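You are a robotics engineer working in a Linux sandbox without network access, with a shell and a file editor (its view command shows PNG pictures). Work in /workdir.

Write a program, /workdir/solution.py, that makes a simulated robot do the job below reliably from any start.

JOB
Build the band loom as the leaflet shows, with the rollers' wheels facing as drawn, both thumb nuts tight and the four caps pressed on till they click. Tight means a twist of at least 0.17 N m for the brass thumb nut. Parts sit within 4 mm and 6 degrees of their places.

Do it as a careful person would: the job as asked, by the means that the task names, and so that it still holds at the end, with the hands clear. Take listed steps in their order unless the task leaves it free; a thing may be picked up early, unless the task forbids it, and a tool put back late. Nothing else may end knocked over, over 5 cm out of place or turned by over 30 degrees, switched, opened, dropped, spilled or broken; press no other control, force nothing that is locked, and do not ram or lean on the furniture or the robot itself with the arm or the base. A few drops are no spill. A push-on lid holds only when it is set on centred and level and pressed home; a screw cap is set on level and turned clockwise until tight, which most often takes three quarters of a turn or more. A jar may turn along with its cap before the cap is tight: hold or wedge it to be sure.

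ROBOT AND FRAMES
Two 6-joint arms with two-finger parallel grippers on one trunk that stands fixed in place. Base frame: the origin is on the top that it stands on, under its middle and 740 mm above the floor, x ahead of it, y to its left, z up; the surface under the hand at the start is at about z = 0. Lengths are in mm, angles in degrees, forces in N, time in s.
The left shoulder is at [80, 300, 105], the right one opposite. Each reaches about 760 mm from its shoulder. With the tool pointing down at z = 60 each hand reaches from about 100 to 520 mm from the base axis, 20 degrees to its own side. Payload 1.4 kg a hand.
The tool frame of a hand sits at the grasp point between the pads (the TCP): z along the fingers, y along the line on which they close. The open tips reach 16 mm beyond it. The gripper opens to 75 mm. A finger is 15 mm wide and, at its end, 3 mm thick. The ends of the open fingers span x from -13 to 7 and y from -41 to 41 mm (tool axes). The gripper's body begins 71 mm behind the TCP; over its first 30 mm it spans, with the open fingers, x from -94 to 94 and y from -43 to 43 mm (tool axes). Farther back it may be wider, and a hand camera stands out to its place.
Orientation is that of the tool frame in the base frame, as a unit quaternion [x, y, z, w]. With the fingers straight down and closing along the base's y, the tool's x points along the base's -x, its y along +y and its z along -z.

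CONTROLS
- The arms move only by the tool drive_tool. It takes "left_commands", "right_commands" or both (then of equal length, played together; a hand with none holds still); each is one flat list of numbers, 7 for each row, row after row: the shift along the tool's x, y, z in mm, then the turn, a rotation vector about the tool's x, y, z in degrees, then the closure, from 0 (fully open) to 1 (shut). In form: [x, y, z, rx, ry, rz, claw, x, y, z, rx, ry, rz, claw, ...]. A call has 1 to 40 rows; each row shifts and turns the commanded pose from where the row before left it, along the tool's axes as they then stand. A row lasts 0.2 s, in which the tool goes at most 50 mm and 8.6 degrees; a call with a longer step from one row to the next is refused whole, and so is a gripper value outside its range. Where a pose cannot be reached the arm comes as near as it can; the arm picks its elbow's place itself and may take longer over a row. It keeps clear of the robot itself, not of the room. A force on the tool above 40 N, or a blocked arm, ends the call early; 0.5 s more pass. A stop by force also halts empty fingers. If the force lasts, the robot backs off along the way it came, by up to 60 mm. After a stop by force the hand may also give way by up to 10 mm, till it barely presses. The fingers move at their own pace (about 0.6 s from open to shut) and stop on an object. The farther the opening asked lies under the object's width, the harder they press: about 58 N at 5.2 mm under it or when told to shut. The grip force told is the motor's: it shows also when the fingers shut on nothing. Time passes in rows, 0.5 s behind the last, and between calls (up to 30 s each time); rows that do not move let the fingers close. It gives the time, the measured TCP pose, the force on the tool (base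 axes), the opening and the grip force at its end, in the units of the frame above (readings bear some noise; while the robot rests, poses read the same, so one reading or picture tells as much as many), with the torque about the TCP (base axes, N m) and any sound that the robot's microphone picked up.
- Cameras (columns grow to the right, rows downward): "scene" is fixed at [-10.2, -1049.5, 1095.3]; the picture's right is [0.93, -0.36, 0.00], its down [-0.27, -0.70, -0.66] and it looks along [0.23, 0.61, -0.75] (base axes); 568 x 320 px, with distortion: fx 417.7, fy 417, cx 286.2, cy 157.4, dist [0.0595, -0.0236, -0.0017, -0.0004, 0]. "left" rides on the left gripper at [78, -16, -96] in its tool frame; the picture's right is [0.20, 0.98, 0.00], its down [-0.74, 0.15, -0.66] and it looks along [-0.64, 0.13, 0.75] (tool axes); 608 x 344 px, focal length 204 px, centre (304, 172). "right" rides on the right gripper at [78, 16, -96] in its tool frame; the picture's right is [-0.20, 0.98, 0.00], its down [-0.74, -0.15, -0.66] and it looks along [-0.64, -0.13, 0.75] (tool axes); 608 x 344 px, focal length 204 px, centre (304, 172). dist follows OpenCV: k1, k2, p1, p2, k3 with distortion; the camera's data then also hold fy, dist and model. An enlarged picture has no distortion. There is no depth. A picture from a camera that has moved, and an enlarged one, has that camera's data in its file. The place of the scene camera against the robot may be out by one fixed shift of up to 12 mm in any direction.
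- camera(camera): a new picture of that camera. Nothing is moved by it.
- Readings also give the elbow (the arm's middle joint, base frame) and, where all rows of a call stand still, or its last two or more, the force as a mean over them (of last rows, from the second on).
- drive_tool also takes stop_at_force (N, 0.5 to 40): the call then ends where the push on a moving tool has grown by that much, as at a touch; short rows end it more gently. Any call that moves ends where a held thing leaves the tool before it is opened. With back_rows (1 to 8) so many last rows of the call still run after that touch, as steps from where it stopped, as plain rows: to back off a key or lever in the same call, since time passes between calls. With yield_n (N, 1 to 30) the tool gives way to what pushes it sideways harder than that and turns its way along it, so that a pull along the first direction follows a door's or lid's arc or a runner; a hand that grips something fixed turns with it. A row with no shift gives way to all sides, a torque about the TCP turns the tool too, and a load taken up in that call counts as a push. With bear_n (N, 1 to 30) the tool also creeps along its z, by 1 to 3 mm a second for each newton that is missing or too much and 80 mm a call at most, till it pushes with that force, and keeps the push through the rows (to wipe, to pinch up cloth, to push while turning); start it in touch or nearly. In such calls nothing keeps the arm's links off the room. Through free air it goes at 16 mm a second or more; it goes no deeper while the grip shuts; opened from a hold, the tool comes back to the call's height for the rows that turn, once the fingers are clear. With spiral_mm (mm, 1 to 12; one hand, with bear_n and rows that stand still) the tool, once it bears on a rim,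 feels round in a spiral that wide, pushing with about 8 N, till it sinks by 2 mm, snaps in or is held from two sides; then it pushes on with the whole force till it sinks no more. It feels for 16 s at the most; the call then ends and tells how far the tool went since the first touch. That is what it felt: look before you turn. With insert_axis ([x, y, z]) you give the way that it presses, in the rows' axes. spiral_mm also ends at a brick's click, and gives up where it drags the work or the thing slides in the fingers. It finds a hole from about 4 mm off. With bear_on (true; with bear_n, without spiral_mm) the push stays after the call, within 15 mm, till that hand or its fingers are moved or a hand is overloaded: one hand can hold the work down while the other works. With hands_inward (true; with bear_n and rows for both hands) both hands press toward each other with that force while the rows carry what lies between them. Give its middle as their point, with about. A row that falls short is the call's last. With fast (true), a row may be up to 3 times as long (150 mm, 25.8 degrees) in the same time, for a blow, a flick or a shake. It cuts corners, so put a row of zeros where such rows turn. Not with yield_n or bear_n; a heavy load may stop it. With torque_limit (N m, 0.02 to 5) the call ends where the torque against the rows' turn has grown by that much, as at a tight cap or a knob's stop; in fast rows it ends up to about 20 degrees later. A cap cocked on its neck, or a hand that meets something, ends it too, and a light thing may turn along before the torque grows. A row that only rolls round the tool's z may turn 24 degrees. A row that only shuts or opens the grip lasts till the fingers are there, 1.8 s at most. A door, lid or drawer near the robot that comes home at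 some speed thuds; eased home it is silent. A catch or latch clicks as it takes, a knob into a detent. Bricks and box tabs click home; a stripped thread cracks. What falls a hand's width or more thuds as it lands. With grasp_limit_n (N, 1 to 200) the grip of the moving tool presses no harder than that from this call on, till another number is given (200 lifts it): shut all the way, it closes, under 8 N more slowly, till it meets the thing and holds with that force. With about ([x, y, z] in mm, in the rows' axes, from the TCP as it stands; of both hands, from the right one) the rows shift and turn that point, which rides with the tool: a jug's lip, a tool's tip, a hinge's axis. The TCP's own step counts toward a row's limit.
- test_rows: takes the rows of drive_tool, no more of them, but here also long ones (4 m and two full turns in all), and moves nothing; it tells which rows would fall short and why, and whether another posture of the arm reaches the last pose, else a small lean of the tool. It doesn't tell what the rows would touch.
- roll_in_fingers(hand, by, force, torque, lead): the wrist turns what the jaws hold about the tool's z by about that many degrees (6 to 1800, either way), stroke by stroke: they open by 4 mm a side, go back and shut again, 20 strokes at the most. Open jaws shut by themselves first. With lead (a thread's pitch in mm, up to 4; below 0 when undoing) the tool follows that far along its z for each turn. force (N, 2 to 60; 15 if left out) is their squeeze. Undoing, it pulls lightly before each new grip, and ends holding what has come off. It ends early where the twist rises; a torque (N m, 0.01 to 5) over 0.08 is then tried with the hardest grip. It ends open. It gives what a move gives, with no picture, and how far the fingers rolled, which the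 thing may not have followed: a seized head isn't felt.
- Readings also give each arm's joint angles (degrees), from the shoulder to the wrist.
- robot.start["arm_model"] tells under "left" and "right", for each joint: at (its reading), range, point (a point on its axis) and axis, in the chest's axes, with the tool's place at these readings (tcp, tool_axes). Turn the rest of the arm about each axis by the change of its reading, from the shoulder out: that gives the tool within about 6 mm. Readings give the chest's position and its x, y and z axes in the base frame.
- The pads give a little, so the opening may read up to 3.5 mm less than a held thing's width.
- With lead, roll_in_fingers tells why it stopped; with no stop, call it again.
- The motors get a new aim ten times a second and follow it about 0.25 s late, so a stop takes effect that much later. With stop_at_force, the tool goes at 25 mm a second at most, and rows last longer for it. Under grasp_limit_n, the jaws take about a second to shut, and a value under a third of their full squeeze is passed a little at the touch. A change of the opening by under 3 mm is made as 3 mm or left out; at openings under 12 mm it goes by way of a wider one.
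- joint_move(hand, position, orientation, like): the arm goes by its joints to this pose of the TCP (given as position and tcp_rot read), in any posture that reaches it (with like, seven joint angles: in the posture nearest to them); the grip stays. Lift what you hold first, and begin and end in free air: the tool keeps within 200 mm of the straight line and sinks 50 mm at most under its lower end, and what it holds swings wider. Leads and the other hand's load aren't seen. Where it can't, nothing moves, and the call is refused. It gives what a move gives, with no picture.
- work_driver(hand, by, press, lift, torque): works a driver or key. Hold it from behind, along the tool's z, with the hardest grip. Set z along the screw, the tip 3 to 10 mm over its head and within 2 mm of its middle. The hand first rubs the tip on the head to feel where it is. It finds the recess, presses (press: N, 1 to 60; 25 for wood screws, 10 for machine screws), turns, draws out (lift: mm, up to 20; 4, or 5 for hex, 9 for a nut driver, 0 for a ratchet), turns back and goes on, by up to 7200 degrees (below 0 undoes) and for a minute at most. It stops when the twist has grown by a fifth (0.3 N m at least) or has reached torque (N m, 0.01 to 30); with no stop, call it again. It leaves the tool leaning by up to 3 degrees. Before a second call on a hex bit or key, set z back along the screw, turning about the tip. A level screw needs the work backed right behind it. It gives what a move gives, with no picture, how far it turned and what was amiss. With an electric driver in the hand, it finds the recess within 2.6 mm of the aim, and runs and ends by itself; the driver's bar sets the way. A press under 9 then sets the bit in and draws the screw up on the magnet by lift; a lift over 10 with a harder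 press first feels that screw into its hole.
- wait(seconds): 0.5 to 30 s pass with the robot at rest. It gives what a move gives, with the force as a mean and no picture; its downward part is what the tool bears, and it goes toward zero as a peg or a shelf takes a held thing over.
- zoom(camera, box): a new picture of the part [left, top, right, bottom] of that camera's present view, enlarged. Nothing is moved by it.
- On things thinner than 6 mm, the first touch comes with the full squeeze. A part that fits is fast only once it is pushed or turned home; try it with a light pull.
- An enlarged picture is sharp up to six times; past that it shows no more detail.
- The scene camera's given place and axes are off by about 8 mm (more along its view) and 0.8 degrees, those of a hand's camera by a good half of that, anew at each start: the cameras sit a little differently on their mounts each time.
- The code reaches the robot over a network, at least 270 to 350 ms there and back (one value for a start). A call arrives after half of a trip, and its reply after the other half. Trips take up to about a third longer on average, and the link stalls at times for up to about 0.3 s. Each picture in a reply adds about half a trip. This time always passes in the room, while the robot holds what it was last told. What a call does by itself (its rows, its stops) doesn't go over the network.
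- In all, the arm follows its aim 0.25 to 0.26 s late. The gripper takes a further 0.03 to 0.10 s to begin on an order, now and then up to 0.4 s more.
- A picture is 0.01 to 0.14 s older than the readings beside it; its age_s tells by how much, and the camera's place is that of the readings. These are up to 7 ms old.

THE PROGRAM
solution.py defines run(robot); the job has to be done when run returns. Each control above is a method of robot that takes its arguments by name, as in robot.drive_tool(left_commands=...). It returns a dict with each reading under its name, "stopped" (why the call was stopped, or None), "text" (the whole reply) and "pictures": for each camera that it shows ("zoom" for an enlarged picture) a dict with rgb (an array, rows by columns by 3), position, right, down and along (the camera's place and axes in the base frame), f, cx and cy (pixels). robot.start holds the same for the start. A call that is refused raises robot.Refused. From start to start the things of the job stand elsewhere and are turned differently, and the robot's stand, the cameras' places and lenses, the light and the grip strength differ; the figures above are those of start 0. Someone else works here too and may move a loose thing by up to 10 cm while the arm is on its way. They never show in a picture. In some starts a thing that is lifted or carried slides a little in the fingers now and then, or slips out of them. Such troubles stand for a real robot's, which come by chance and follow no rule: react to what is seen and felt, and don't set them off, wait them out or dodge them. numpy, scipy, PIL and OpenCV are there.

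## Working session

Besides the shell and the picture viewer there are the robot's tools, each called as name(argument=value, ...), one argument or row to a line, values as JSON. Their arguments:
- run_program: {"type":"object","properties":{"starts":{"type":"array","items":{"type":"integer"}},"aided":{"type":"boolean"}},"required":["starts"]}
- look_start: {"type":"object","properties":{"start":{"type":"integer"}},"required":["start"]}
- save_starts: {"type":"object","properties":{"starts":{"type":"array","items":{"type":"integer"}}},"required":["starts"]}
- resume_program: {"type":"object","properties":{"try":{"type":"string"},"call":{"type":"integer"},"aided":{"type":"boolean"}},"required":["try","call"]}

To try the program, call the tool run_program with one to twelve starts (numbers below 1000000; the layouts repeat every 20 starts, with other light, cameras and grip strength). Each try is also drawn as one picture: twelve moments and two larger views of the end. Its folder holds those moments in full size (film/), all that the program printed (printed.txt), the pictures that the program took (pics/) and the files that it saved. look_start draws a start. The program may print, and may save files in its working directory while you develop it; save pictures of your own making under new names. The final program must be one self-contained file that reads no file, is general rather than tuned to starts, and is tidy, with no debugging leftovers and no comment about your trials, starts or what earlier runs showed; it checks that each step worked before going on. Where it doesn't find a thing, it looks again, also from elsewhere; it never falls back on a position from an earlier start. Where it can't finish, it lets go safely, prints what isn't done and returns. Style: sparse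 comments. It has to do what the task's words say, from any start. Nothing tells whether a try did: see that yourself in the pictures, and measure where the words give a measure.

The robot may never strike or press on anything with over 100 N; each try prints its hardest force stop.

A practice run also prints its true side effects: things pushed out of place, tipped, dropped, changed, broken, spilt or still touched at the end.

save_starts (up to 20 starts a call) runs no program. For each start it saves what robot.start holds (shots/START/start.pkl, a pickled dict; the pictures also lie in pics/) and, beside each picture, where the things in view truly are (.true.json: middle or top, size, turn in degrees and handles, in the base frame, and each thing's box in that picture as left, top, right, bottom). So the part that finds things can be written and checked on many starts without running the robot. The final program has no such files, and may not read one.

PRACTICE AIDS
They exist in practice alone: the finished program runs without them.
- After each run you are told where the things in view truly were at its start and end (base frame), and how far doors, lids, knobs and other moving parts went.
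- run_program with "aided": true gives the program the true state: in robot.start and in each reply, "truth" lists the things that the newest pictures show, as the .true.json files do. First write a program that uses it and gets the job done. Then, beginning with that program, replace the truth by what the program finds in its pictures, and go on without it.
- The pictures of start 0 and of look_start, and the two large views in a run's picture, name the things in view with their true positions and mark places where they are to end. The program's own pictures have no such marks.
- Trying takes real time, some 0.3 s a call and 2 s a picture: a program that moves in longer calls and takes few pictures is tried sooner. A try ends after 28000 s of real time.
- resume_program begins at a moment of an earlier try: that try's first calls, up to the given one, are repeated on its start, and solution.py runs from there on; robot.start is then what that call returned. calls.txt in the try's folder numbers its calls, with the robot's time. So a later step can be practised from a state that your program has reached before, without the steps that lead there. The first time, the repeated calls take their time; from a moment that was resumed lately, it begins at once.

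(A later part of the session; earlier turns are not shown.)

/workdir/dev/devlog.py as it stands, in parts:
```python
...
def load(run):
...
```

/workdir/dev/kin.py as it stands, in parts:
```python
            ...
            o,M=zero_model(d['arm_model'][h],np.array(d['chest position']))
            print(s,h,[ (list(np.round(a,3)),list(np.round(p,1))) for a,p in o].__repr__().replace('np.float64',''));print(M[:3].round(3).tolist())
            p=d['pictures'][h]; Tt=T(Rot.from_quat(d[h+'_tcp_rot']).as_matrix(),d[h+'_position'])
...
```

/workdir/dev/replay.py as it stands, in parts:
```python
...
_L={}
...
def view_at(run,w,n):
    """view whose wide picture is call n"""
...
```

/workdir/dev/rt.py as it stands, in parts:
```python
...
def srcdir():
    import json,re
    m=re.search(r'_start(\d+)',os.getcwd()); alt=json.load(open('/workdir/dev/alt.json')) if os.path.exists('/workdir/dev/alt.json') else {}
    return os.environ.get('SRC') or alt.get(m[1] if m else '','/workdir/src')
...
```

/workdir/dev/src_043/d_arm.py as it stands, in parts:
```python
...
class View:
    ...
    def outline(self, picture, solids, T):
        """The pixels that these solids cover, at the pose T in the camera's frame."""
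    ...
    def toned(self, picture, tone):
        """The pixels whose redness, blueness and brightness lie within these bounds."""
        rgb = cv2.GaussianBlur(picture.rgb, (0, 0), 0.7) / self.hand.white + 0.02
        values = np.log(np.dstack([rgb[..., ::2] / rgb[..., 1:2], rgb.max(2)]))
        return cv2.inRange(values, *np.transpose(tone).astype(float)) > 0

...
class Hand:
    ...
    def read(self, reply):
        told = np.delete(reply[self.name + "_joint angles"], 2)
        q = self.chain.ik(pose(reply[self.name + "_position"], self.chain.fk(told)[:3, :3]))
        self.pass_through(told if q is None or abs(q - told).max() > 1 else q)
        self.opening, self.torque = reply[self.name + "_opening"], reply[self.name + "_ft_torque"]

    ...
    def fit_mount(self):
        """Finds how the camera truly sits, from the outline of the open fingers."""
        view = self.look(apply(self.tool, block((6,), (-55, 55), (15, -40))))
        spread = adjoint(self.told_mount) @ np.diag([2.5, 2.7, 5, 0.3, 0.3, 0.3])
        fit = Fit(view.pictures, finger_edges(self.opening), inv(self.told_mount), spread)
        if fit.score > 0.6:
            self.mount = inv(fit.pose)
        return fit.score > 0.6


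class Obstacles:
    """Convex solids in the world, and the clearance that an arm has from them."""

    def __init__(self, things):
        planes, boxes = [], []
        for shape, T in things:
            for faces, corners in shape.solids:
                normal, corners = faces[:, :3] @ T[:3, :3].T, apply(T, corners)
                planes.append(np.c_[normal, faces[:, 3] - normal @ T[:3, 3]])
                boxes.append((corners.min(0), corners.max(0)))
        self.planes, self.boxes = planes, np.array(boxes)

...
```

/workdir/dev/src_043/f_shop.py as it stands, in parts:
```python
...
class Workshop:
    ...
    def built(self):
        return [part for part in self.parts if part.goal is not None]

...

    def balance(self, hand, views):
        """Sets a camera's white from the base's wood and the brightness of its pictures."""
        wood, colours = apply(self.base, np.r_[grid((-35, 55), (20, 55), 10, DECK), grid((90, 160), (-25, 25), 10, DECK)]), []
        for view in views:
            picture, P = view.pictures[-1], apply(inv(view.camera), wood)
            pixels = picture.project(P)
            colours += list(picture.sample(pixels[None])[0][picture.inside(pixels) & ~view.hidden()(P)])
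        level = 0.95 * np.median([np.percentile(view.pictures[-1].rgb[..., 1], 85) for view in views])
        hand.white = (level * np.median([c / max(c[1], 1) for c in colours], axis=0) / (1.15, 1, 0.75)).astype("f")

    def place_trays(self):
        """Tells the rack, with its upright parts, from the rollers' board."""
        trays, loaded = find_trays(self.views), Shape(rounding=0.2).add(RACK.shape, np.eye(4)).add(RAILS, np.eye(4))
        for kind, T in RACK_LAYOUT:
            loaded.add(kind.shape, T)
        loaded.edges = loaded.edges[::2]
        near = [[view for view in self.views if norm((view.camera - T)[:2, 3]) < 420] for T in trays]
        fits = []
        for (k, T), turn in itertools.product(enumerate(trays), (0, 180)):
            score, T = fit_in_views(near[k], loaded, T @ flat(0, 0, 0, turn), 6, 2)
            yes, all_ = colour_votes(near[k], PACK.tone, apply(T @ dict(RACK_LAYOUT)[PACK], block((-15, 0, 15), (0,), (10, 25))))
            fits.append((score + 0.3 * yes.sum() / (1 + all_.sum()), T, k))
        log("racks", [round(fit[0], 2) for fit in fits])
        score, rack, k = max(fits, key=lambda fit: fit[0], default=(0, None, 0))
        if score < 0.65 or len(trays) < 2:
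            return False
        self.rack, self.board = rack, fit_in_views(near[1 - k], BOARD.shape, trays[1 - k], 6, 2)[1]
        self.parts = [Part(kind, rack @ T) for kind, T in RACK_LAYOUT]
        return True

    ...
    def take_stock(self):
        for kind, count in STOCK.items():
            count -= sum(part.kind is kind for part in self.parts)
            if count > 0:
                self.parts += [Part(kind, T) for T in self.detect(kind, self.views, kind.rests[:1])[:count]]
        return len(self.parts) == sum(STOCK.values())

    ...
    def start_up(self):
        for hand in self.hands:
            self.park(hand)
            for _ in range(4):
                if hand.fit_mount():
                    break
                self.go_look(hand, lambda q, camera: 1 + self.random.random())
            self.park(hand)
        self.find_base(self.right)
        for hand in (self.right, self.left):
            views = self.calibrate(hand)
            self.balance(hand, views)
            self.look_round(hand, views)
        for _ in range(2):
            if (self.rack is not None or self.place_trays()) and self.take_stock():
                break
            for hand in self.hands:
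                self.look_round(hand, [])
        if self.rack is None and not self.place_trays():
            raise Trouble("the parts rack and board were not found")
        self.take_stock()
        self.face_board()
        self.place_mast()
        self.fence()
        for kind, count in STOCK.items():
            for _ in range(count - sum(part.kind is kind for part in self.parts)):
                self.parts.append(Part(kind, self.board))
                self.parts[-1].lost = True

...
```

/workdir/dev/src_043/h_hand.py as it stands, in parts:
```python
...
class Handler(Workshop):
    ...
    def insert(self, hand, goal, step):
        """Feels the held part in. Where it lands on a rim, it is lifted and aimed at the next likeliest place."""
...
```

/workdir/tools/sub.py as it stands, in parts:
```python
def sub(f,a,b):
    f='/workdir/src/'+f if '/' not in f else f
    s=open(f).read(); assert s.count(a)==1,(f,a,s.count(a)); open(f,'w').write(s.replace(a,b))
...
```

View /workdir/view/s.png

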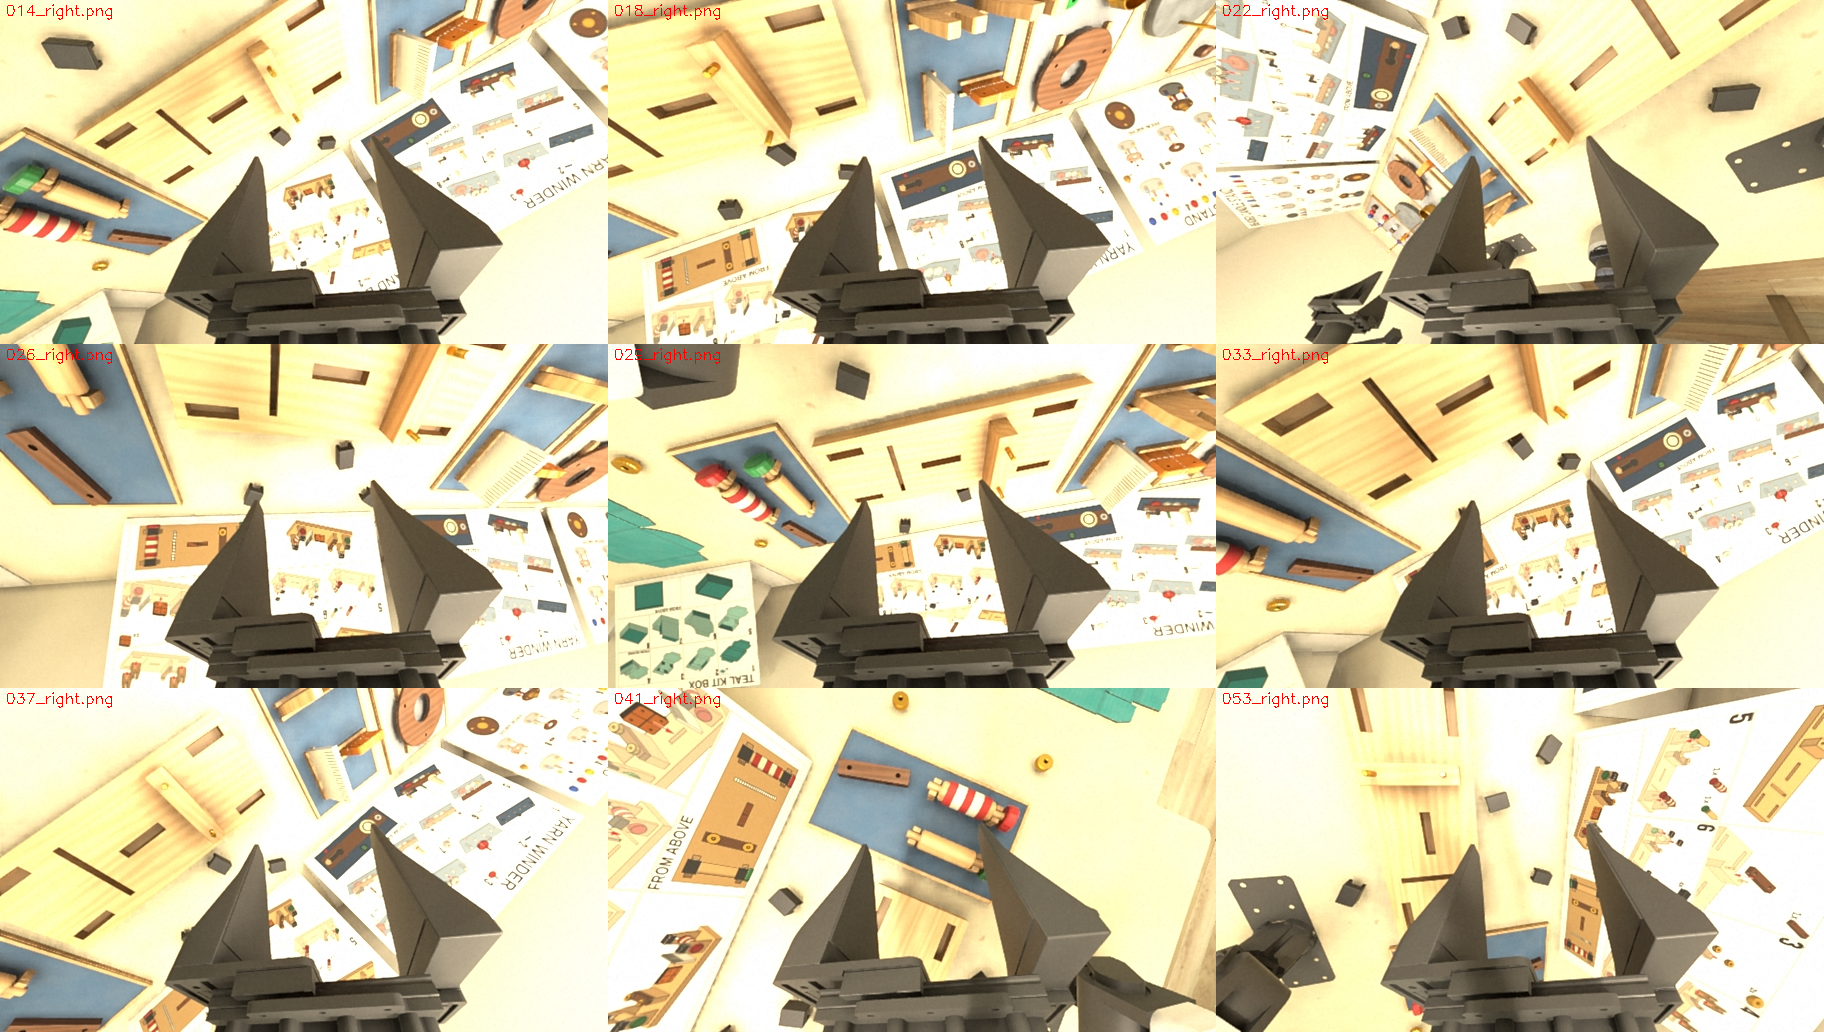

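```bash
cd /workdir && cat dev/devlog.py | head -50; cat > dev/t71.py <<'EOF'
exec(open('/workdir/dev/replay.py').read())
import glob
out={}
for d in sorted(glob.glob('/workdir/runs/04[23]_start*')):
    cs=sorted([c for c in glob.glob(d+'/c*.pkl') if c.split('/c')[-1][:-4].isdigit()],key=lambda s:int(s.split('/c')[-1][:-4]))
    n0,w,_=pickle.load(open(cs[0],'rb'))
    run=d.split('/')[-1]
    L={}
    for n,name,kw,r in devlog.load(d):
        if n>n0: break
        L[n]=(name,kw,r)
    _L[run]=L
    for h in (w.right,w.left):
        views=[view_at(run,w,n) for n in L if L[n][0]=='camera' and L[n][1]['camera']==h.name][:10]
        cols=[];clip=[]
        for v in views:
            p=v.pictures[-1]; m=cv2.erode(v.outline(p,v.gripper.solids,inv(h.mount)),np.ones((9,9)))>0
            px=p.rgb[m]; px=px[(px[:,1]>25)&(px[:,1]<170)]
            cols.append(px.mean(0)); clip.append((p.rgb.max(2)>=253).mean())
        c=np.median(cols,0); r=np.median([x/x[1] for x in cols],0)
        print(run,h.name,(h.white/h.white[1]).round(3),r.round(3),(h.white/h.white[1]/r).round(3),round(h.white[1]),round(c[1]),round(h.white[1]/c[1],2),'clip',round(np.median(clip),2),flush=True)
    del _L[run]
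EOF
python3 dev/t71.py 2>&1 | sed 's/  */ /g'
```

```text
import pickle, os, numpy as np, cv2, time
class Logged:
    """Wraps the robot; appends every call and reply to log.pkl (pictures as PNG)."""
    def __init__(self, robot, first=0):
        self._r=robot; self.start=robot.start; self.Refused=robot.Refused; self.n=first
        self._f=open('log.pkl','wb'); self._put('start',{},robot.start)
    def _put(self,name,kw,r):
        r=dict(r)
        if r.get('pictures'):
            r['pictures']={c:{**p,'rgb':cv2.imencode('.png',np.asarray(p['rgb']))[1]} for c,p in r['pictures'].items()}
        pickle.dump((self.n,name,kw,r),self._f); self._f.flush()
    def note(self,tag,data):
        pickle.dump((self.n,'note',tag,data),self._f); self._f.flush()
    def __getattr__(self,name):
        fn=getattr(self._r,name)
        def call(**kw):
            self.n+=1
            try: r=fn(**kw)
            except self.Refused as e:
                self._put(name,kw,{'refused':str(e)}); raise
            self._put(name,kw,r); return r
        return call
def load(run):
    out=[]
    with open(os.path.join(run,'log.pkl'),'rb') as f:
        while True:
            try: n,name,kw,r=pickle.load(f)
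            except EOFError: break
            if name!='note' and r.get('pictures'):
                for p in r['pictures'].values(): p['rgb']=cv2.imdecode(p['rgb'],1)
            out.append((n,name,kw,r))
    return out
042_start102 right [1.07 1. 0.92] [1.07 1. 0.85] [1.01 1. 1.08] 166 60 2.78 clip 0.0
042_start102 left [1.1 1. 0.92] [1.08 1. 0.87] [1.01 1. 1.05] 186 61 3.02 clip 0.0
042_start103 right [1.04 1. 0.9 ] [1.05 1. 0.82] [1. 1. 1.11] 206 62 3.33 clip 0.0
042_start103 left [1.05 1. 0.9 ] [1.05 1. 0.84] [1. 1. 1.07] 183 59 3.09 clip 0.0
042_start104 right [1.09 1. 0.9 ] [1.09 1. 0.84] [1. 1. 1.07] 180 58 3.1 clip 0.0
042_start104 left [1.07 1. 0.89] [1.07 1. 0.83] [1. 1. 1.07] 190 62 3.05 clip 0.01
042_start105 right [1.09 1. 0.89] [1.08 1. 0.84] [1.01 1. 1.06] 204 58 3.51 clip 0.04
042_start105 left [1.07 1. 0.89] [1.06 1. 0.83] [1.01 1. 1.07] 183 62 2.94 clip 0.0
042_start106 right [1.11 1. 0.9 ] [1.1 1. 0.84] [1. 1. 1.08] 168 55 3.03 clip 0.0
042_start106 left [1.05 1. 0.92] [1.03 1. 0.86] [1.01 1. 1.07] 187 61 3.07 clip 0.0
042_start108 right [1.06 1. 0.93] [1.03 1. 0.9 ] [1.03 1. 1.04] 185 59 3.12 clip 0.0
042_start108 left [1.06 1. 0.92] [1.04 1. 0.88] [1.02 1. 1.05] 174 57 3.06 clip 0.0
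042_start109 right [1.11 1. 0.87] [1.11 1. 0.8 ] [1. 1. 1.09] 174 59 2.97 clip 0.0
042_start109 left [1.08 1. 0.88] [1.08 1. 0.83] [1.01 1. 1.06] 177 59 2.97 clip 0.0
042_start111 right [1.01 1. 0.94] [1.01 1. 0.84] [0.99 1. 1.12] 209 63 3.29 clip 0.01
042_start111 left [1.04 1. 0.9 ] [1.05 1. 0.82] [0.99 1. 1.1 ] 182 58 3.12 clip 0.0
042_start112 right [0.99 1. 0.96] [0.96 1. 0.91] [1.03 1. 1.05] 177 57 3.11 clip 0.0
042_start112 left [1.06 1. 0.91] [1.06 1. 0.86] [1.01 1. 1.07] 166 57 2.93 clip 0.0
042_start113 right [1.04 1. 0.92] [1.02 1. 0.87] [1.02 1. 1.06] 171 56 3.09 clip 0.0
042_start113 left [1.03 1. 0.99] [1.01 1. 0.94] [1.02 1. 1.06] 162 57 2.83 clip 0.0
042_start116 right [1.12 1. 0.84] [1.11 1. 0.78] [1.01 1. 1.07] 178 57 3.14 clip 0.01
042_start116 left [1.09 1. 0.89] [1.07 1. 0.83] [1.01 1. 1.07] 192 61 3.15 clip 0.01
042_start117 right [1.02 1. 0.93] [0.99 1. 0.9 ] [1.03 1. 1.04] 176 60 2.92 clip 0.0
042_start117 left [1.05 1. 0.91] [1.03 1. 0.87] [1.02 1. 1.04] 152 54 2.81 clip 0.0
043_start120 right [1.11 1. 0.9 ] [1.1 1. 0.85] [1.01 1. 1.06] 169 61 2.78 clip 0.0
043_start120 left [1.14 1. 0.87] [1.14 1. 0.82] [1. 1. 1.07] 165 55 2.98 clip 0.0
043_start121 right [1.1 1. 0.92] [1.09 1. 0.86] [1.01 1. 1.06] 168 56 3.02 clip 0.0
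043_start121 left [1.09 1. 0.91] [1.08 1. 0.87] [1.01 1. 1.05] 183 63 2.92 clip 0.0
043_start124 right [1.1 1. 0.92] [1.1 1. 0.84] [1. 1. 1.09] 212 65 3.27 clip 0.16
043_start124 left [1.05 1. 0.93] [1.03 1. 0.87] [1.02 1. 1.06] 183 61 2.99 clip 0.0
043_start126 right [1.07 1. 0.88] [1.06 1. 0.82] [1.01 1. 1.07] 176 57 3.07 clip 0.0
043_start126 left [1.07 1. 0.88] [1.05 1. 0.82] [1.01 1. 1.07] 193 62 3.11 clip 0.0
043_start127 right [1.06 1. 0.91] [1.03 1. 0.86] [1.02 1. 1.06] 178 57 3.13 clip 0.0
043_start127 left [1.05 1. 0.9 ] [1.03 1. 0.85] [1.02 1. 1.06] 190 63 3.03 clip 0.0
043_start130 right [1.02 1. 0.99] [0.99 1. 0.93] [1.03 1. 1.07] 177 55 3.2 clip 0.0
043_start130 left [1.01 1. 0.99] [0.98 1. 0.93] [1.03 1. 1.06] 188 60 3.14 clip 0.0
043_start131 right [1.14 1. 0.85] [1.12 1. 0.81] [1.01 1. 1.06] 180 55 3.25 clip 0.0
043_start131 left [1.11 1. 0.87] [1.1 1. 0.83] [1.01 1. 1.05] 166 57 2.92 clip 0.0
043_start134 right [1.08 1. 0.88] [1.08 1. 0.81] [1.01 1. 1.08] 190 57 3.33 clip 0.02
043_start134 left [1.07 1. 0.89] [1.06 1. 0.83] [1.01 1. 1.06] 195 63 3.08 clip 0.03
043_start135 right [1.09 1. 0.92] [1.08 1. 0.87] [1.01 1. 1.06] 170 54 3.16 clip 0.0
043_start135 left [1.1 1. 0.88] [1.09 1. 0.84] [1.01 1. 1.04] 136 55 2.45 clip 0.0
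043_start136 right [0.87 1. 0.92] [1.13 1. 0.77] [0.77 1. 1.19] 242 77 3.16 clip 0.55
043_start136 left [1.03 1. 0.91] [1.06 1. 0.82] [0.97 1. 1.11] 209 60 3.47 clip 0.02
043_start138 right [1.05 1. 0.96] [1.03 1. 0.9 ] [1.02 1. 1.07] 164 57 2.9 clip 0.0
043_start138 left [1.01 1. 0.94] [1. 1. 0.87] [1.02 1. 1.09] 180 56 3.2 clip 0.0
043_start139 right [1.03 1. 0.93] [1.02 1. 0.86] [1.01 1. 1.09] 218 63 3.46 clip 0.06
043_start139 left [1.03 1. 0.93] [1.07 1. 0.87] [0.97 1. 1.07] 231 74 3.11 clip 0.28
```

save_starts(
  starts=[200,201,202,203,204,205,206,207,208,209,210,211,212,213,214,215,216,217,218,219],
)

```text
shots/200: start.pkl, pics/000_scene.true.json, pics/000_right.true.json, pics/000_left.true.json
shots/201: start.pkl, pics/000_scene.true.json, pics/000_right.true.json, pics/000_left.true.json
shots/202: start.pkl, pics/000_scene.true.json, pics/000_right.true.json, pics/000_left.true.json
shots/203: start.pkl, pics/000_scene.true.json, pics/000_right.true.json, pics/000_left.true.json
shots/204: start.pkl, pics/000_scene.true.json, pics/000_right.true.json, pics/000_left.true.json
shots/205: start.pkl, pics/000_scene.true.json, pics/000_right.true.json, pics/000_left.true.json
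shots/206: start.pkl, pics/000_scene.true.json, pics/000_right.true.json, pics/000_left.true.json
shots/207: start.pkl, pics/000_scene.true.json, pics/000_right.true.json, pics/000_left.true.json
shots/208: start.pkl, pics/000_scene.true.json, pics/000_right.true.json, pics/000_left.true.json
shots/209: start.pkl, pics/000_scene.true.json, pics/000_right.true.json, pics/000_left.true.json
shots/210: start.pkl, pics/000_scene.true.json, pics/000_right.true.json, pics/000_left.true.json
shots/211: start.pkl, pics/000_scene.true.json, pics/000_right.true.json, pics/000_left.true.json
shots/212: start.pkl, pics/000_scene.true.json, pics/000_right.true.json, pics/000_left.true.json
shots/213: start.pkl, pics/000_scene.true.json, pics/000_right.true.json, pics/000_left.true.json
shots/214: start.pkl, pics/000_scene.true.json, pics/000_right.true.json, pics/000_left.true.json
shots/215: start.pkl, pics/000_scene.true.json, pics/000_right.true.json, pics/000_left.true.json
shots/216: start.pkl, pics/000_scene.true.json, pics/000_right.true.json, pics/000_left.true.json
shots/217: start.pkl, pics/000_scene.true.json, pics/000_right.true.json, pics/000_left.true.json
shots/218: start.pkl, pics/000_scene.true.json, pics/000_right.true.json, pics/000_left.true.json
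shots/219: start.pkl, pics/000_scene.true.json, pics/000_right.true.json, pics/000_left.true.json
```

save_starts(
  starts=[220,221,222,223,224,225,226,227,228,229,230,231,232,233,234,235,236,237,238,239],
)

```text
shots/220: start.pkl, pics/000_scene.true.json, pics/000_right.true.json, pics/000_left.true.json
shots/221: start.pkl, pics/000_scene.true.json, pics/000_right.true.json, pics/000_left.true.json
shots/222: start.pkl, pics/000_scene.true.json, pics/000_right.true.json, pics/000_left.true.json
shots/223: start.pkl, pics/000_scene.true.json, pics/000_right.true.json, pics/000_left.true.json
shots/224: start.pkl, pics/000_scene.true.json, pics/000_right.true.json, pics/000_left.true.json
shots/225: start.pkl, pics/000_scene.true.json, pics/000_right.true.json, pics/000_left.true.json
shots/226: start.pkl, pics/000_scene.true.json, pics/000_right.true.json, pics/000_left.true.json
shots/227: start.pkl, pics/000_scene.true.json, pics/000_right.true.json, pics/000_left.true.json
shots/228: start.pkl, pics/000_scene.true.json, pics/000_right.true.json, pics/000_left.true.json
shots/229: start.pkl, pics/000_scene.true.json, pics/000_right.true.json, pics/000_left.true.json
shots/230: start.pkl, pics/000_scene.true.json, pics/000_right.true.json, pics/000_left.true.json
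shots/231: start.pkl, pics/000_scene.true.json, pics/000_right.true.json, pics/000_left.true.json
shots/232: start.pkl, pics/000_scene.true.json, pics/000_right.true.json, pics/000_left.true.json
shots/233: start.pkl, pics/000_scene.true.json, pics/000_right.true.json, pics/000_left.true.json
shots/234: start.pkl, pics/000_scene.true.json, pics/000_right.true.json, pics/000_left.true.json
shots/235: start.pkl, pics/000_scene.true.json, pics/000_right.true.json, pics/000_left.true.json
shots/236: start.pkl, pics/000_scene.true.json, pics/000_right.true.json, pics/000_left.true.json
shots/237: start.pkl, pics/000_scene.true.json, pics/000_right.true.json, pics/000_left.true.json
shots/238: start.pkl, pics/000_scene.true.json, pics/000_right.true.json, pics/000_left.true.json
shots/239: start.pkl, pics/000_scene.true.json, pics/000_right.true.json, pics/000_left.true.json
```

save_starts(
  starts=[240,241,242,243,244,245,246,247,248,249,250,251,252,253,254,255,256,257,258,259],
)

```text
shots/240: start.pkl, pics/000_scene.true.json, pics/000_right.true.json, pics/000_left.true.json
shots/241: start.pkl, pics/000_scene.true.json, pics/000_right.true.json, pics/000_left.true.json
shots/242: start.pkl, pics/000_scene.true.json, pics/000_right.true.json, pics/000_left.true.json
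shots/243: start.pkl, pics/000_scene.true.json, pics/000_right.true.json, pics/000_left.true.json
shots/244: start.pkl, pics/000_scene.true.json, pics/000_right.true.json, pics/000_left.true.json
shots/245: start.pkl, pics/000_scene.true.json, pics/000_right.true.json, pics/000_left.true.json
shots/246: start.pkl, pics/000_scene.true.json, pics/000_right.true.json, pics/000_left.true.json
shots/247: start.pkl, pics/000_scene.true.json, pics/000_right.true.json, pics/000_left.true.json
shots/248: start.pkl, pics/000_scene.true.json, pics/000_right.true.json, pics/000_left.true.json
shots/249: start.pkl, pics/000_scene.true.json, pics/000_right.true.json, pics/000_left.true.json
shots/250: start.pkl, pics/000_scene.true.json, pics/000_right.true.json, pics/000_left.true.json
shots/251: start.pkl, pics/000_scene.true.json, pics/000_right.true.json, pics/000_left.true.json
shots/252: start.pkl, pics/000_scene.true.json, pics/000_right.true.json, pics/000_left.true.json
shots/253: start.pkl, pics/000_scene.true.json, pics/000_right.true.json, pics/000_left.true.json
shots/254: start.pkl, pics/000_scene.true.json, pics/000_right.true.json, pics/000_left.true.json
shots/255: start.pkl, pics/000_scene.true.json, pics/000_right.true.json, pics/000_left.true.json
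shots/256: start.pkl, pics/000_scene.true.json, pics/000_right.true.json, pics/000_left.true.json
shots/257: start.pkl, pics/000_scene.true.json, pics/000_right.true.json, pics/000_left.true.json
shots/258: start.pkl, pics/000_scene.true.json, pics/000_right.true.json, pics/000_left.true.json
shots/259: start.pkl, pics/000_scene.true.json, pics/000_right.true.json, pics/000_left.true.json
```

```bash
cd /workdir && cat src/b_vision.py
```

```text
class Shape:
    """Edges to look for in pictures, as points step mm apart, and convex solids that hide things or must be avoided."""

    def __init__(self, step=3.0, rounding=0.0, least=1):
        self.step, self.rounding, self.least = step, rounding, least
        self.edges, self.rods, self.solids = np.zeros((0, 5, 3)), [], []

    def line(self, a, b, face1, face2, bright=(0, 0, 0), trim=1.0):
        a, b = np.asarray(a, float), np.asarray(b, float)
        length, inward = norm(b - a), np.add(face1, face2) * self.rounding * (1 - max(np.dot(face1, face2), 0))
        count = max(self.least if length > 7 else 1, round((length - 2 * trim) / self.step))
        for t in trim + (np.arange(count) + 0.5) / count * (length - 2 * trim):
            row = [a + (b - a) * t / length - inward, (b - a) / length, face1, face2, bright]
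            self.edges = np.concatenate([self.edges, [row]])
        return self

    def solid(self, points):
        hull = ConvexHull(points)
        self.solids.append((np.unique(hull.equations.round(5), axis=0), hull.points[hull.vertices]))
        return self

    def prism(self, outline, low, high, frame=np.eye(3), convex=True):
        """An anticlockwise outline in the frame's xy plane, drawn out along its z."""
        ends = [np.c_[outline, np.full(len(outline), h)] @ frame.T for h in (low, high)]
        axis = frame[:, 2]
        sides = np.cross(np.roll(ends[0], -1, axis=0) - ends[0], axis)
        sides /= norm(sides)[:, None]
        for i, side in enumerate(sides):
            for ring, face in zip(ends, (-axis, axis)):
                self.line(ring[i], ring[(i + 1) % len(ring)], side, face)
            if side @ sides[i - 1] < 0.8:
                self.line(ends[0][i], ends[1][i], side, sides[i - 1])
        return self.solid(np.concatenate(ends)) if convex else self

    def box(self, x, y, low, high, at=(0, 0)):
        return self.prism(rectangle(x, y) + at, low, high)

    def opening(self, outline, height, frame=np.eye(3)):
        """The rim of a hole in the face at this height; the face is brighter than the hole."""
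        ring, up = np.c_[outline, np.full(len(outline), height)] @ frame.T, frame[:, 2]
        for a, b in zip(ring, np.roll(ring, -1, axis=0)):
            self.line(a, b, up, up, np.cross(b - a, up), trim=min(1.0, norm(b - a) / 4))
        return self

    def rod(self, radius, low, high, frame=np.eye(3), at=(0, 0), rims=(True, True), bevel=0.0):
        count = int(np.clip(2 * np.pi * radius / self.step, 12, 40))
        axis, centre = frame[:, 2], frame @ (*at, 0)
        out = np.c_[circle(1, count), np.zeros(count)] @ frame.T
        for h, sign, rim in zip((low, high), (-1, 1), rims):
            for r in out if rim else ():
                point = centre + r * (radius - bevel) + axis * (h - sign * bevel)
                self.edges = np.concatenate([self.edges, [[point, np.cross(axis, r), r, sign * axis, 0 * r]]])
        self.rods.append((centre + axis * (low + 1.5), centre + axis * (high - 1.5), radius))
        ring = np.c_[circle(radius - bevel, 12), np.zeros(12)] @ frame.T + centre
        return self.solid(np.concatenate([ring + axis * (low + bevel), ring + axis * (high - bevel)]))

    def add(self, shape, T):
        edges = shape.edges @ T[:3, :3].T
        edges[:, 0] += T[:3, 3]
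        self.edges = np.concatenate([self.edges, edges])
        self.rods += [(apply(T, a), apply(T, b), radius) for a, b, radius in shape.rods]
        for _, corners in shape.solids:
            self.solid(apply(T, corners))
        return self

    def seen_from(self, eye):
        """Points, directions and bright sides of the edges that face the eye."""
        point, along, face1, face2, bright = self.edges.transpose(1, 0, 2)
        ray = (eye - point) / norm(eye - point)[:, None]
        c1, c2 = (ray * face1).sum(1), (ray * face2).sum(1)
        keep = (np.maximum(c1, c2) > 0.05) & ((np.minimum(c1, c2) < 0.02) | (np.minimum(c1, c2) > 0.15))
        found = [np.stack([point, along, bright], 1)[keep]]
        for a, b, radius in self.rods:
            axis = (b - a) / norm(b - a)
            out = eye - a - axis * (axis @ (eye - a))
            c = radius / max(norm(out), radius)
            for sign in (-1, 1):
                r = (c * out + sign * np.sqrt(1 - c * c) * np.cross(axis, out)) / norm(out) * radius
                found.append([[p + r, axis, 0 * r] for p in np.linspace(a, b, 1 + int(norm(b - a) / self.step))])
        found = np.concatenate(found)
        return found[~self.hides(eye, found[:, 0], -0.15 - self.rounding)]

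    def hides(self, eye, points, grow=0.0):
        return blocked([planes for planes, _ in self.solids], eye, points, grow)

    def corners(self):
        return np.concatenate([corners for _, corners in self.solids])


def blocked(solids, eye, points, grow=0.0):
    """Which points are hidden from the eye by these convex solids, each given by its planes."""
    hidden = np.zeros(len(points), bool)
    for planes in solids:
        start = points @ planes[:, :3].T + planes[:, 3] - grow
        rate = (eye - points) @ planes[:, :3].T
        t = -start / np.where(abs(rate) < 1e-9, 1e-9, rate)
        enter, leave = np.where(rate < 0, t, 0).max(1), np.where(rate >= 0, t, 1).min(1)
        hidden |= np.maximum(enter, 0) < np.minimum(leave, 1)
    return hidden


def rectangle(x, y):
    return np.array([(-x, -y), (x, -y), (x, y), (-x, y)]) / 2


def circle(radius, count):
    a = np.arange(count) * 2 * np.pi / count
    return radius * np.c_[np.cos(a), np.sin(a)]


PICTURE, FOCAL = np.array([608, 344]), 204.0


def camera_pose(data):
    axes = np.array([data["right"], data["down"], data["along"]], float).T
    return pose(data["position"], Rotation.from_matrix(axes).as_matrix())


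class Picture:
    def __init__(self, data):
        self.rgb = np.asarray(data["rgb"], np.float32)
        self.f, self.centre = data["f"], np.array([data["cx"], data["cy"]]) - 0.5
        self.size = np.array(self.rgb.shape[1::-1])

    def project(self, points):
        return points[..., :2] / np.maximum(points[..., 2:], 1) * self.f + self.centre

    def rays(self, pixels):
        return np.c_[(np.atleast_2d(pixels) - self.centre) / self.f, np.ones(len(np.atleast_2d(pixels)))]

    def inside(self, pixels, border=3):
        return ((pixels > border) & (pixels < self.size - 1 - border)).all(-1)

    def sample(self, pixels, image=None):
        p = pixels.astype(np.float32)
        return cv2.remap(self.rgb if image is None else image, p[..., 0], p[..., 1], cv2.INTER_LINEAR,
                         borderMode=cv2.BORDER_REPLICATE)

    def edge_peaks(self, pixels, normal, polarity, reach):
        """Strength and sub-pixel place of the colour steps along each normal."""
        s = np.arange(-reach - 4, reach + 5)
        line = pixels[:, None] + s[None, :, None] * normal[:, None]
        along = normal[:, None, ::-1] * (1, -1)
        profile = sum(self.sample(line + k * along) for k in (-2, -1, 0, 1, 2)) / 5
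        slope = gaussian_filter1d(profile, 0.9, axis=1, order=1)
        light = slope.mean(2)
        size = np.sqrt(light ** 2 + 2 * ((slope - light[..., None]) ** 2).sum(2))
        level = gaussian_filter1d(profile.mean(2), 2.5, axis=1) + 40
        before, here, after = size[:, 3:-5], size[:, 4:-4], size[:, 5:-3]
        peak = (here > before) & (here >= after) & (light[:, 4:-4] * polarity[:, None] >= 0)
        contrast = here / level[:, 4:-4]
        strength = peak * np.clip((contrast - 0.008) / (contrast + 0.02), 0, 1)
        return strength, s[4:-4] + peak * (after - before) / (2 * np.maximum(2 * here - before - after, 1e-6))

    @functools.lru_cache(4)
    def edge_maps(self, slack):
        """For eight directions, how near each pixel lies to an edge across that direction."""
        image = cv2.GaussianBlur(self.rgb, (0, 0), 0.8)
        level = cv2.GaussianBlur(image.mean(2), (0, 0), 2.5) + 40
        gx, gy = (cv2.Sobel(image, cv2.CV_32F, *d, scale=1 / 8) for d in ((1, 0), (0, 1)))
        sizes, maps = [], []
        directions = circle(1, 16)[:8].astype("f")
        for c, s in directions:
            slope = c * gx + s * gy
            light = slope.mean(2, keepdims=True)
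            sizes.append(np.sqrt(light[..., 0] ** 2 + 2 * ((slope - light) ** 2).sum(2)) / level)
        for k, (c, s) in enumerate(directions):
            beside = [cv2.warpAffine(sizes[k], np.array([[1, 0, d * c], [0, 1, d * s]]), self.size) for d in (1, -1)]
            ridge = (sizes[k] >= np.maximum(*beside)) & (sizes[k] > 2.2 * sizes[k - 4])
            strength = (ridge * np.clip((sizes[k] - 0.01) / (sizes[k] + 0.015), 0, 1)).astype("f")
            near = cv2.dilate(strength, cv2.getStructuringElement(cv2.MORPH_ELLIPSE, (2 * slack + 1,) * 2))
            near = cv2.GaussianBlur(near, (0, 0), 0.6 * slack)
            maps.append(near - 0.6 * cv2.blur(near, (12 * slack + 1,) * 2))
        return np.array(maps)

    def sweep(self, camera, shape, rest, places, yaws, slack, hidden):
        """Scores a shape that rests so, at these places and turns; gives (score, place, yaw)."""
        maps, back, found = self.edge_maps(slack), inv(camera), []
        tiles = np.unique(places[:, :2] // 90, axis=0, return_inverse=True)[1].ravel()
        for tile in range(tiles.max() + 1):
            here = places[tiles == tile]
            middle, scores = here.mean(0), []
            for yaw in yaws:
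                T = back @ flat(*middle, yaw) @ rest
                edges = shape.seen_from(inv(T)[:3, 3])
                edges = edges[::1 + len(edges) // 110]
                P = apply(T, edges[:, 0])
                tangent = self.project(P + 0.1 * edges[:, 1] @ T[:3, :3].T) - self.project(P)
                turn = np.rint(np.arctan2(tangent[:, 1], tangent[:, 0]) * 8 / np.pi + 4).astype(int) % 8
                weight = norm(tangent) / norm(tangent).sum()
                u, v = np.rint(self.project(P + ((here - middle) @ camera[:3, :3])[:, None])).astype(int).T
                u, v = np.clip(u, 0, self.size[0] - 1), np.clip(v, 0, self.size[1] - 1)
                scores.append(weight @ np.where(hidden[v, u], 0.08, maps[turn[:, None], v, u]))
            found += zip(np.max(scores, 0), here, np.asarray(yaws)[np.argmax(scores, 0)])
        return found


def peaks(found, apart, count):
    """The best of (score, place, ...) that lie apart from each other."""
    best = []
    for item in sorted(found, key=lambda item: -item[0]):
        if all(norm(item[1] - other[1]) > apart for other in best):
            best.append(item)
            if len(best) == count:
                break
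    return best


def grid(x, y, step, z=0.0):
    return block(np.arange(x[0], x[1] + 0.1, step), np.arange(y[0], y[1] + 0.1, step), (z,))


class Fit:
    """Pose of a shape in the camera's frame, fitted to the edges in pictures from one place.

    spread maps unit noise to twists in the shape's frame and says how far off the guess may be.
    hidden tells which points in the camera's frame other things cover."""

    def __init__(self, pictures, shape, guess, spread, hidden=None):
        self.pictures, self.shape, self.hidden = pictures, shape, hidden
        self.guess, self.spread, self.pose = guess, spread, guess
        self.x, self.score, self.quality, self.count = np.zeros(spread.shape[1]), 0.0, 0.0, 0
        self.cov = spread @ spread.T
        random = np.random.default_rng(0)
        for width in (1.0, 0.25):
            if not self.search(width, random):
                return
        for sigma in (1.5, 1.0, 0.7):
            if not self.polish(sigma):
                return

    def move(self, x):
        self.x, self.pose = x, self.guess @ twist(self.spread @ x)

    def samples(self, pictures):
        point, along, bright = self.shape.seen_from(inv(self.pose)[:3, 3]).transpose(1, 0, 2)
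        P, R = apply(self.pose, point), self.pose[:3, :3]
        free = P[:, 2] > 20
        if self.hidden:
            free &= ~self.hidden(P)
        for picture in pictures:
            pixels = picture.project(P)
            tangent = picture.project(P + 0.1 * along @ R.T) - pixels
            use = free & picture.inside(pixels) & (norm(tangent) > 0.02 * picture.f / np.maximum(P[:, 2], 1))
            if use.sum() < 2:
                continue
            free = free & ~use
            p, pixels = P[use], pixels[use]
            normal = tangent[use, ::-1] * (-1, 1) / norm(tangent[use])[:, None]
            push = np.c_[normal, -(normal * p[:, :2]).sum(1) / p[:, 2]] * (picture.f / p[:, 2:]) @ R
            J = np.c_[push, np.radians(np.cross(point[use], push))]
            yield picture, pixels, normal, np.sign((push * bright[use]).sum(1)), J

    def search(self, width, random):
        """Annealed particle search over the edge responses, widest picture first."""
        found = list(self.samples(self.pictures[::-1] if width == 1 else self.pictures))
        if sum(len(f[1]) for f in found) < 8:
            return False
        J = np.concatenate([f[4] for f in found]) @ self.spread
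        reach = int(np.clip(3 * width * np.percentile(norm(J), 80), 5, 70))
        strength = np.concatenate([f[0].edge_peaks(*f[1:4], reach)[0] for f in found])
        some = random.permutation(len(J))[:220]
        J, strength = J[some], strength[some]
        s = np.arange(2 * reach + 1)
        cloud = random.normal(size=(2500, len(self.x))) * width
        cloud[0] = 0
        shape = np.linalg.cholesky(np.linalg.inv(J.T @ J / len(J) + np.eye(len(self.x)) * (reach / width / 8) ** 2))
        for sigma in np.geomspace(max(reach / 8, 1.3), 1.2, 5):
            field = (strength[:, None, :] * np.exp(-0.5 * ((s[:, None] - s) / sigma) ** 2).astype("f")).max(2)
            field = np.pad(field, ((0, 0), (1, 1)))
            place = np.clip(np.rint(cloud @ J.T).astype(int) + reach + 1, 0, 2 * reach + 2)
            score = field[np.arange(len(J)), place].mean(1) - 0.004 * ((cloud + self.x) ** 2).sum(1)
            best = cloud[np.argsort(-score)[:40]]
            noise = random.normal(size=(1200, len(self.x))) @ shape.T * sigma * 0.6
            cloud = np.concatenate([best, np.repeat(best, 30, axis=0) + noise])
        self.move(self.x + best[0])
        return True

    def polish(self, sigma):
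        found = list(self.samples(self.pictures))
        if sum(len(f[1]) for f in found) < 8:
            self.score = 0.0
            return False
        peaks = [f[0].edge_peaks(*f[1:4], 5) for f in found]
        strength, place = (np.concatenate(v) for v in zip(*peaks))
        J = np.concatenate([f[4] for f in found]) @ self.spread
        noise = np.concatenate([np.hypot(1.2, 0.5 * norm(f[4][:, :3])) for f in found])
        rows, step = np.arange(len(J)), np.zeros(len(self.x))
        for _ in range(5):
            off = place - (J @ step)[:, None]
            weight = strength * np.exp(-0.5 * (off / (sigma * noise[:, None] / 1.2)) ** 2)
            k = weight.argmax(1)
            w = weight[rows, k] / noise ** 2
            H = (J.T * w) @ J + np.eye(len(step))
            step = np.linalg.solve(H, (J.T * w) @ place[rows, k] - self.x)
        self.move(self.x + step)
        self.cov = self.spread @ np.linalg.inv(H) @ self.spread.T
        self.count, self.quality = len(J), weight.max(1).mean()
        self.score = float(((strength > 0.15) & (abs(off) < 0.9 * noise[:, None])).any(1).mean())
        return True
```

```bash
cd /workdir && cat > dev/t72.py <<'EOF'
import cv2,numpy as np,glob,os
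rows=[]
seen=set()
for p in sorted(glob.glob('/workdir/shots/*/pics/000_right.png')+glob.glob('/workdir/runs/04[23]_start*/pics/000_right.png')):
    n=p.split('/')[-3].split('start')[-1]
    for cam in ('right','left'):
        im=cv2.imread(p.replace('right',cam))[...,::-1].astype(float)
        g=np.percentile(im[...,1],85); clip=(im.max(2)>=253).mean()
        f=im[265:300,270:400].reshape(-1,3).mean(0)
        sharp=np.percentile(abs(cv2.Laplacian(cv2.GaussianBlur(im[...,1],(0,0),0.7),-1)),99.5)/g
        noise=np.median(abs(im[...,1]-cv2.medianBlur(im[...,1].astype('u1'),5)))
        noise=np.percentile(abs(im[...,1]-cv2.GaussianBlur(im[...,1],(0,0),1.5)),50)
        rows.append((n,cam,g,clip,f[1],f[0]/f[1],f[2]/f[1],sharp,noise))
print(len(rows))
for k,name in ((2,'g85'),(3,'clip'),(4,'finger'),(7,'sharp'),(8,'noise')):
    r=sorted(rows,key=lambda v:v[k])
    print(name,'low',[(v[0],v[1][0],round(v[k],2)) for v in r[:5]],'med',round(r[len(r)//2][k],2),'high',[(v[0],v[1][0],round(v[k],2)) for v in r[-7:]])
EOF
python3 dev/t72.py | sed 's/np.float64//g'
```

```text
208
g85 low [('117', 'l', (139.0)), ('254', 'r', (148.0)), ('259', 'r', (152.0)), ('203', 'l', (153.0)), ('202', 'r', (154.0))] med 194.0 high [('240', 'l', (236.0)), ('237', 'r', (237.0)), ('139', 'l', (242.0)), ('136', 'l', (246.0)), ('210', 'l', (249.0)), ('235', 'l', (249.0)), ('136', 'r', (255.0))]
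clip low [('103', 'l', (0.0)), ('105', 'l', (0.0)), ('106', 'r', (0.0)), ('108', 'r', (0.0)), ('109', 'r', (0.0))] med 0.0 high [('245', 'l', (0.18)), ('210', 'l', (0.18)), ('136', 'l', (0.2)), ('235', 'l', (0.2)), ('237', 'r', (0.22)), ('124', 'r', (0.24)), ('136', 'r', (0.51))]
finger low [('120', 'r', (41.51)), ('12', 'l', (42.27)), ('208', 'l', (44.55)), ('242', 'l', (46.37)), ('227', 'l', (46.73))] med 79.12 high [('255', 'r', (151.74)), ('6', 'r', (151.98)), ('243', 'r', (158.87)), ('223', 'r', (161.85)), ('256', 'r', (166.58)), ('103', 'r', (169.55)), ('237', 'r', (173.93))]
sharp low [('238', 'r', (0.13)), ('206', 'r', (0.13)), ('113', 'l', (0.14)), ('0', 'l', (0.14)), ('121', 'r', (0.14))] med 0.27 high [('215', 'l', (0.45)), ('116', 'l', (0.45)), ('208', 'l', (0.45)), ('116', 'r', (0.45)), ('222', 'l', (0.45)), ('240', 'l', (0.46)), ('239', 'l', (0.48))]
noise low [('225', 'r', (0.81)), ('4', 'r', (0.82)), ('109', 'r', (0.82)), ('238', 'r', (0.84)), ('221', 'r', (0.88))] med 1.44 high [('258', 'l', (2.42)), ('11', 'l', (2.42)), ('6', 'l', (2.45)), ('19', 'l', (2.48)), ('253', 'l', (2.56)), ('121', 'l', (2.57)), ('106', 'l', (2.64))]
```

```bash
cd /workdir && cat tools/sub.py && python3 - <<'EOF'
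import sys; sys.path.insert(0,'tools')
from sub import sub
sub('d_arm.py','''        """The pixels whose redness, blueness and brightness lie within these bounds."""
        rgb = cv2.GaussianBlur(picture.rgb, (0, 0), 0.7) / self.hand.white + 0.02
        values = np.log(np.dstack([rgb[..., ::2] / rgb[..., 1:2], rgb.max(2)]))
''','''        """The pixels whose redness, blueness and brightness lie within these bounds; burnt-out channels are given some credit."""
        rgb = cv2.GaussianBlur(picture.rgb, (0, 0), 0.7)
        burnt, rgb = rgb > 250, rgb / self.hand.white + 0.02
        values = np.log(np.dstack([rgb[..., ::2] / rgb[..., 1:2], rgb.max(2)]))
        np.maximum(values[..., 0], np.clip(tone[0][0] + 0.01, 0, 0.12), out=values[..., 0], where=burnt[..., 0])
        np.minimum(values[..., 1], 0, out=values[..., 1], where=burnt[..., 1])
''')
s=open('src/f_shop.py').read()
a=s.index('    def balance(self'); b=s.index('    def place_trays')
s=s[:a]+s[b:]
s=s.replace('self.balance(hand, views)','hand.balance(views)')
open('src/f_shop.py','w').write(s)
sub('d_arm.py','''        return fit.score > 0.6

''','''        return fit.score > 0.6

    def balance(self, views):
        """Sets the camera's white from the grey of the gripper and the brightness of its pictures."""
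        greys, levels = [], []
        for view in views:
            picture = view.pictures[-1]
            pixels = picture.rgb[cv2.erode(view.outline(picture, view.gripper.solids, inv(self.mount)), np.ones((9, 9))) > 0]
            grey = pixels[abs(pixels[:, 1] - 100) < 75].mean(0)
            greys.append(grey / grey[1])
            levels.append(np.percentile(picture.rgb[..., 1], 85))
        self.white = (np.median(levels) * np.median(greys, axis=0) * (0.96, 0.95, 1.01)).astype("f")

''')
EOF
cat > dev/t73.py <<'EOF'
exec(open('/workdir/dev/replay.py').read())
import glob
NEW='src_043' not in srcdir()
def log(*a,show=None):
    if a[0] in('detect',): print('   ',a[1],[(s,tuple(p[:2].astype(int).tolist())) for s,p in a[2]][:{'nut':3,'cap':5}.get(a[1],2)])
    if a[0] in('trays','racks'): print('   ',a[0],[v if a[0]=='racks' else v[0] for v in a[1]])
built.log=log
for run in sys.argv[1:]:
    d='/workdir/runs/'+run
    cs=sorted([c for c in glob.glob(d+'/c*.pkl') if c.split('/c')[-1][:-4].isdigit()],key=lambda s:int(s.split('/c')[-1][:-4]))
    n0,w,_=pickle.load(open(cs[0],'rb'))
    first=[int(l.split()[0]) for l in open(d+'/log.txt') if ' trays ' in l][0]
    base=[int(l.split()[0]) for l in open(d+'/log.txt') if ' base ' in l][-1]
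    L={}
    for n,name,kw,r in devlog.load(d):
        if n>first: break
        L[n]=(name,kw,r)
    _L[run]=L
    w.views=[view_at(run,w,n) for n in L if L[n][0]=='camera' and n>base]
    if NEW:
        for h in w.hands: h.balance([v for v in w.views if v.hand is h][:7])
    print(run,w.right.white,w.left.white)
    w.rack=w.board=None; w.parts=[]
    if w.place_trays(): w.take_stock()
    sys.stdout.flush()
    del _L[run]
EOF
R=$(cd runs; ls -d 04[23]_start*); (SRC=/workdir/dev/src_043 python3 dev/t73.py $R > /tmp/old.txt 2>&1 &) ; timeout 570 python3 dev/t73.py $R > /tmp/new.txt 2>&1; wc -l /tmp/old.txt /tmp/new.txt
```

```text
def sub(f,a,b):
    f='/workdir/src/'+f if '/' not in f else f
    s=open(f).read(); assert s.count(a)==1,(f,a,s.count(a)); open(f,'w').write(s.replace(a,b))
def between(f,a,b,new):
    f='/workdir/src/'+f; s=open(f).read(); i=s.index(a); j=s.index(b,i) if b else len(s); open(f,'w').write(s[:i]+new+s[j:])
  48 /tmp/old.txt
  40 /tmp/new.txt
  88 total
```

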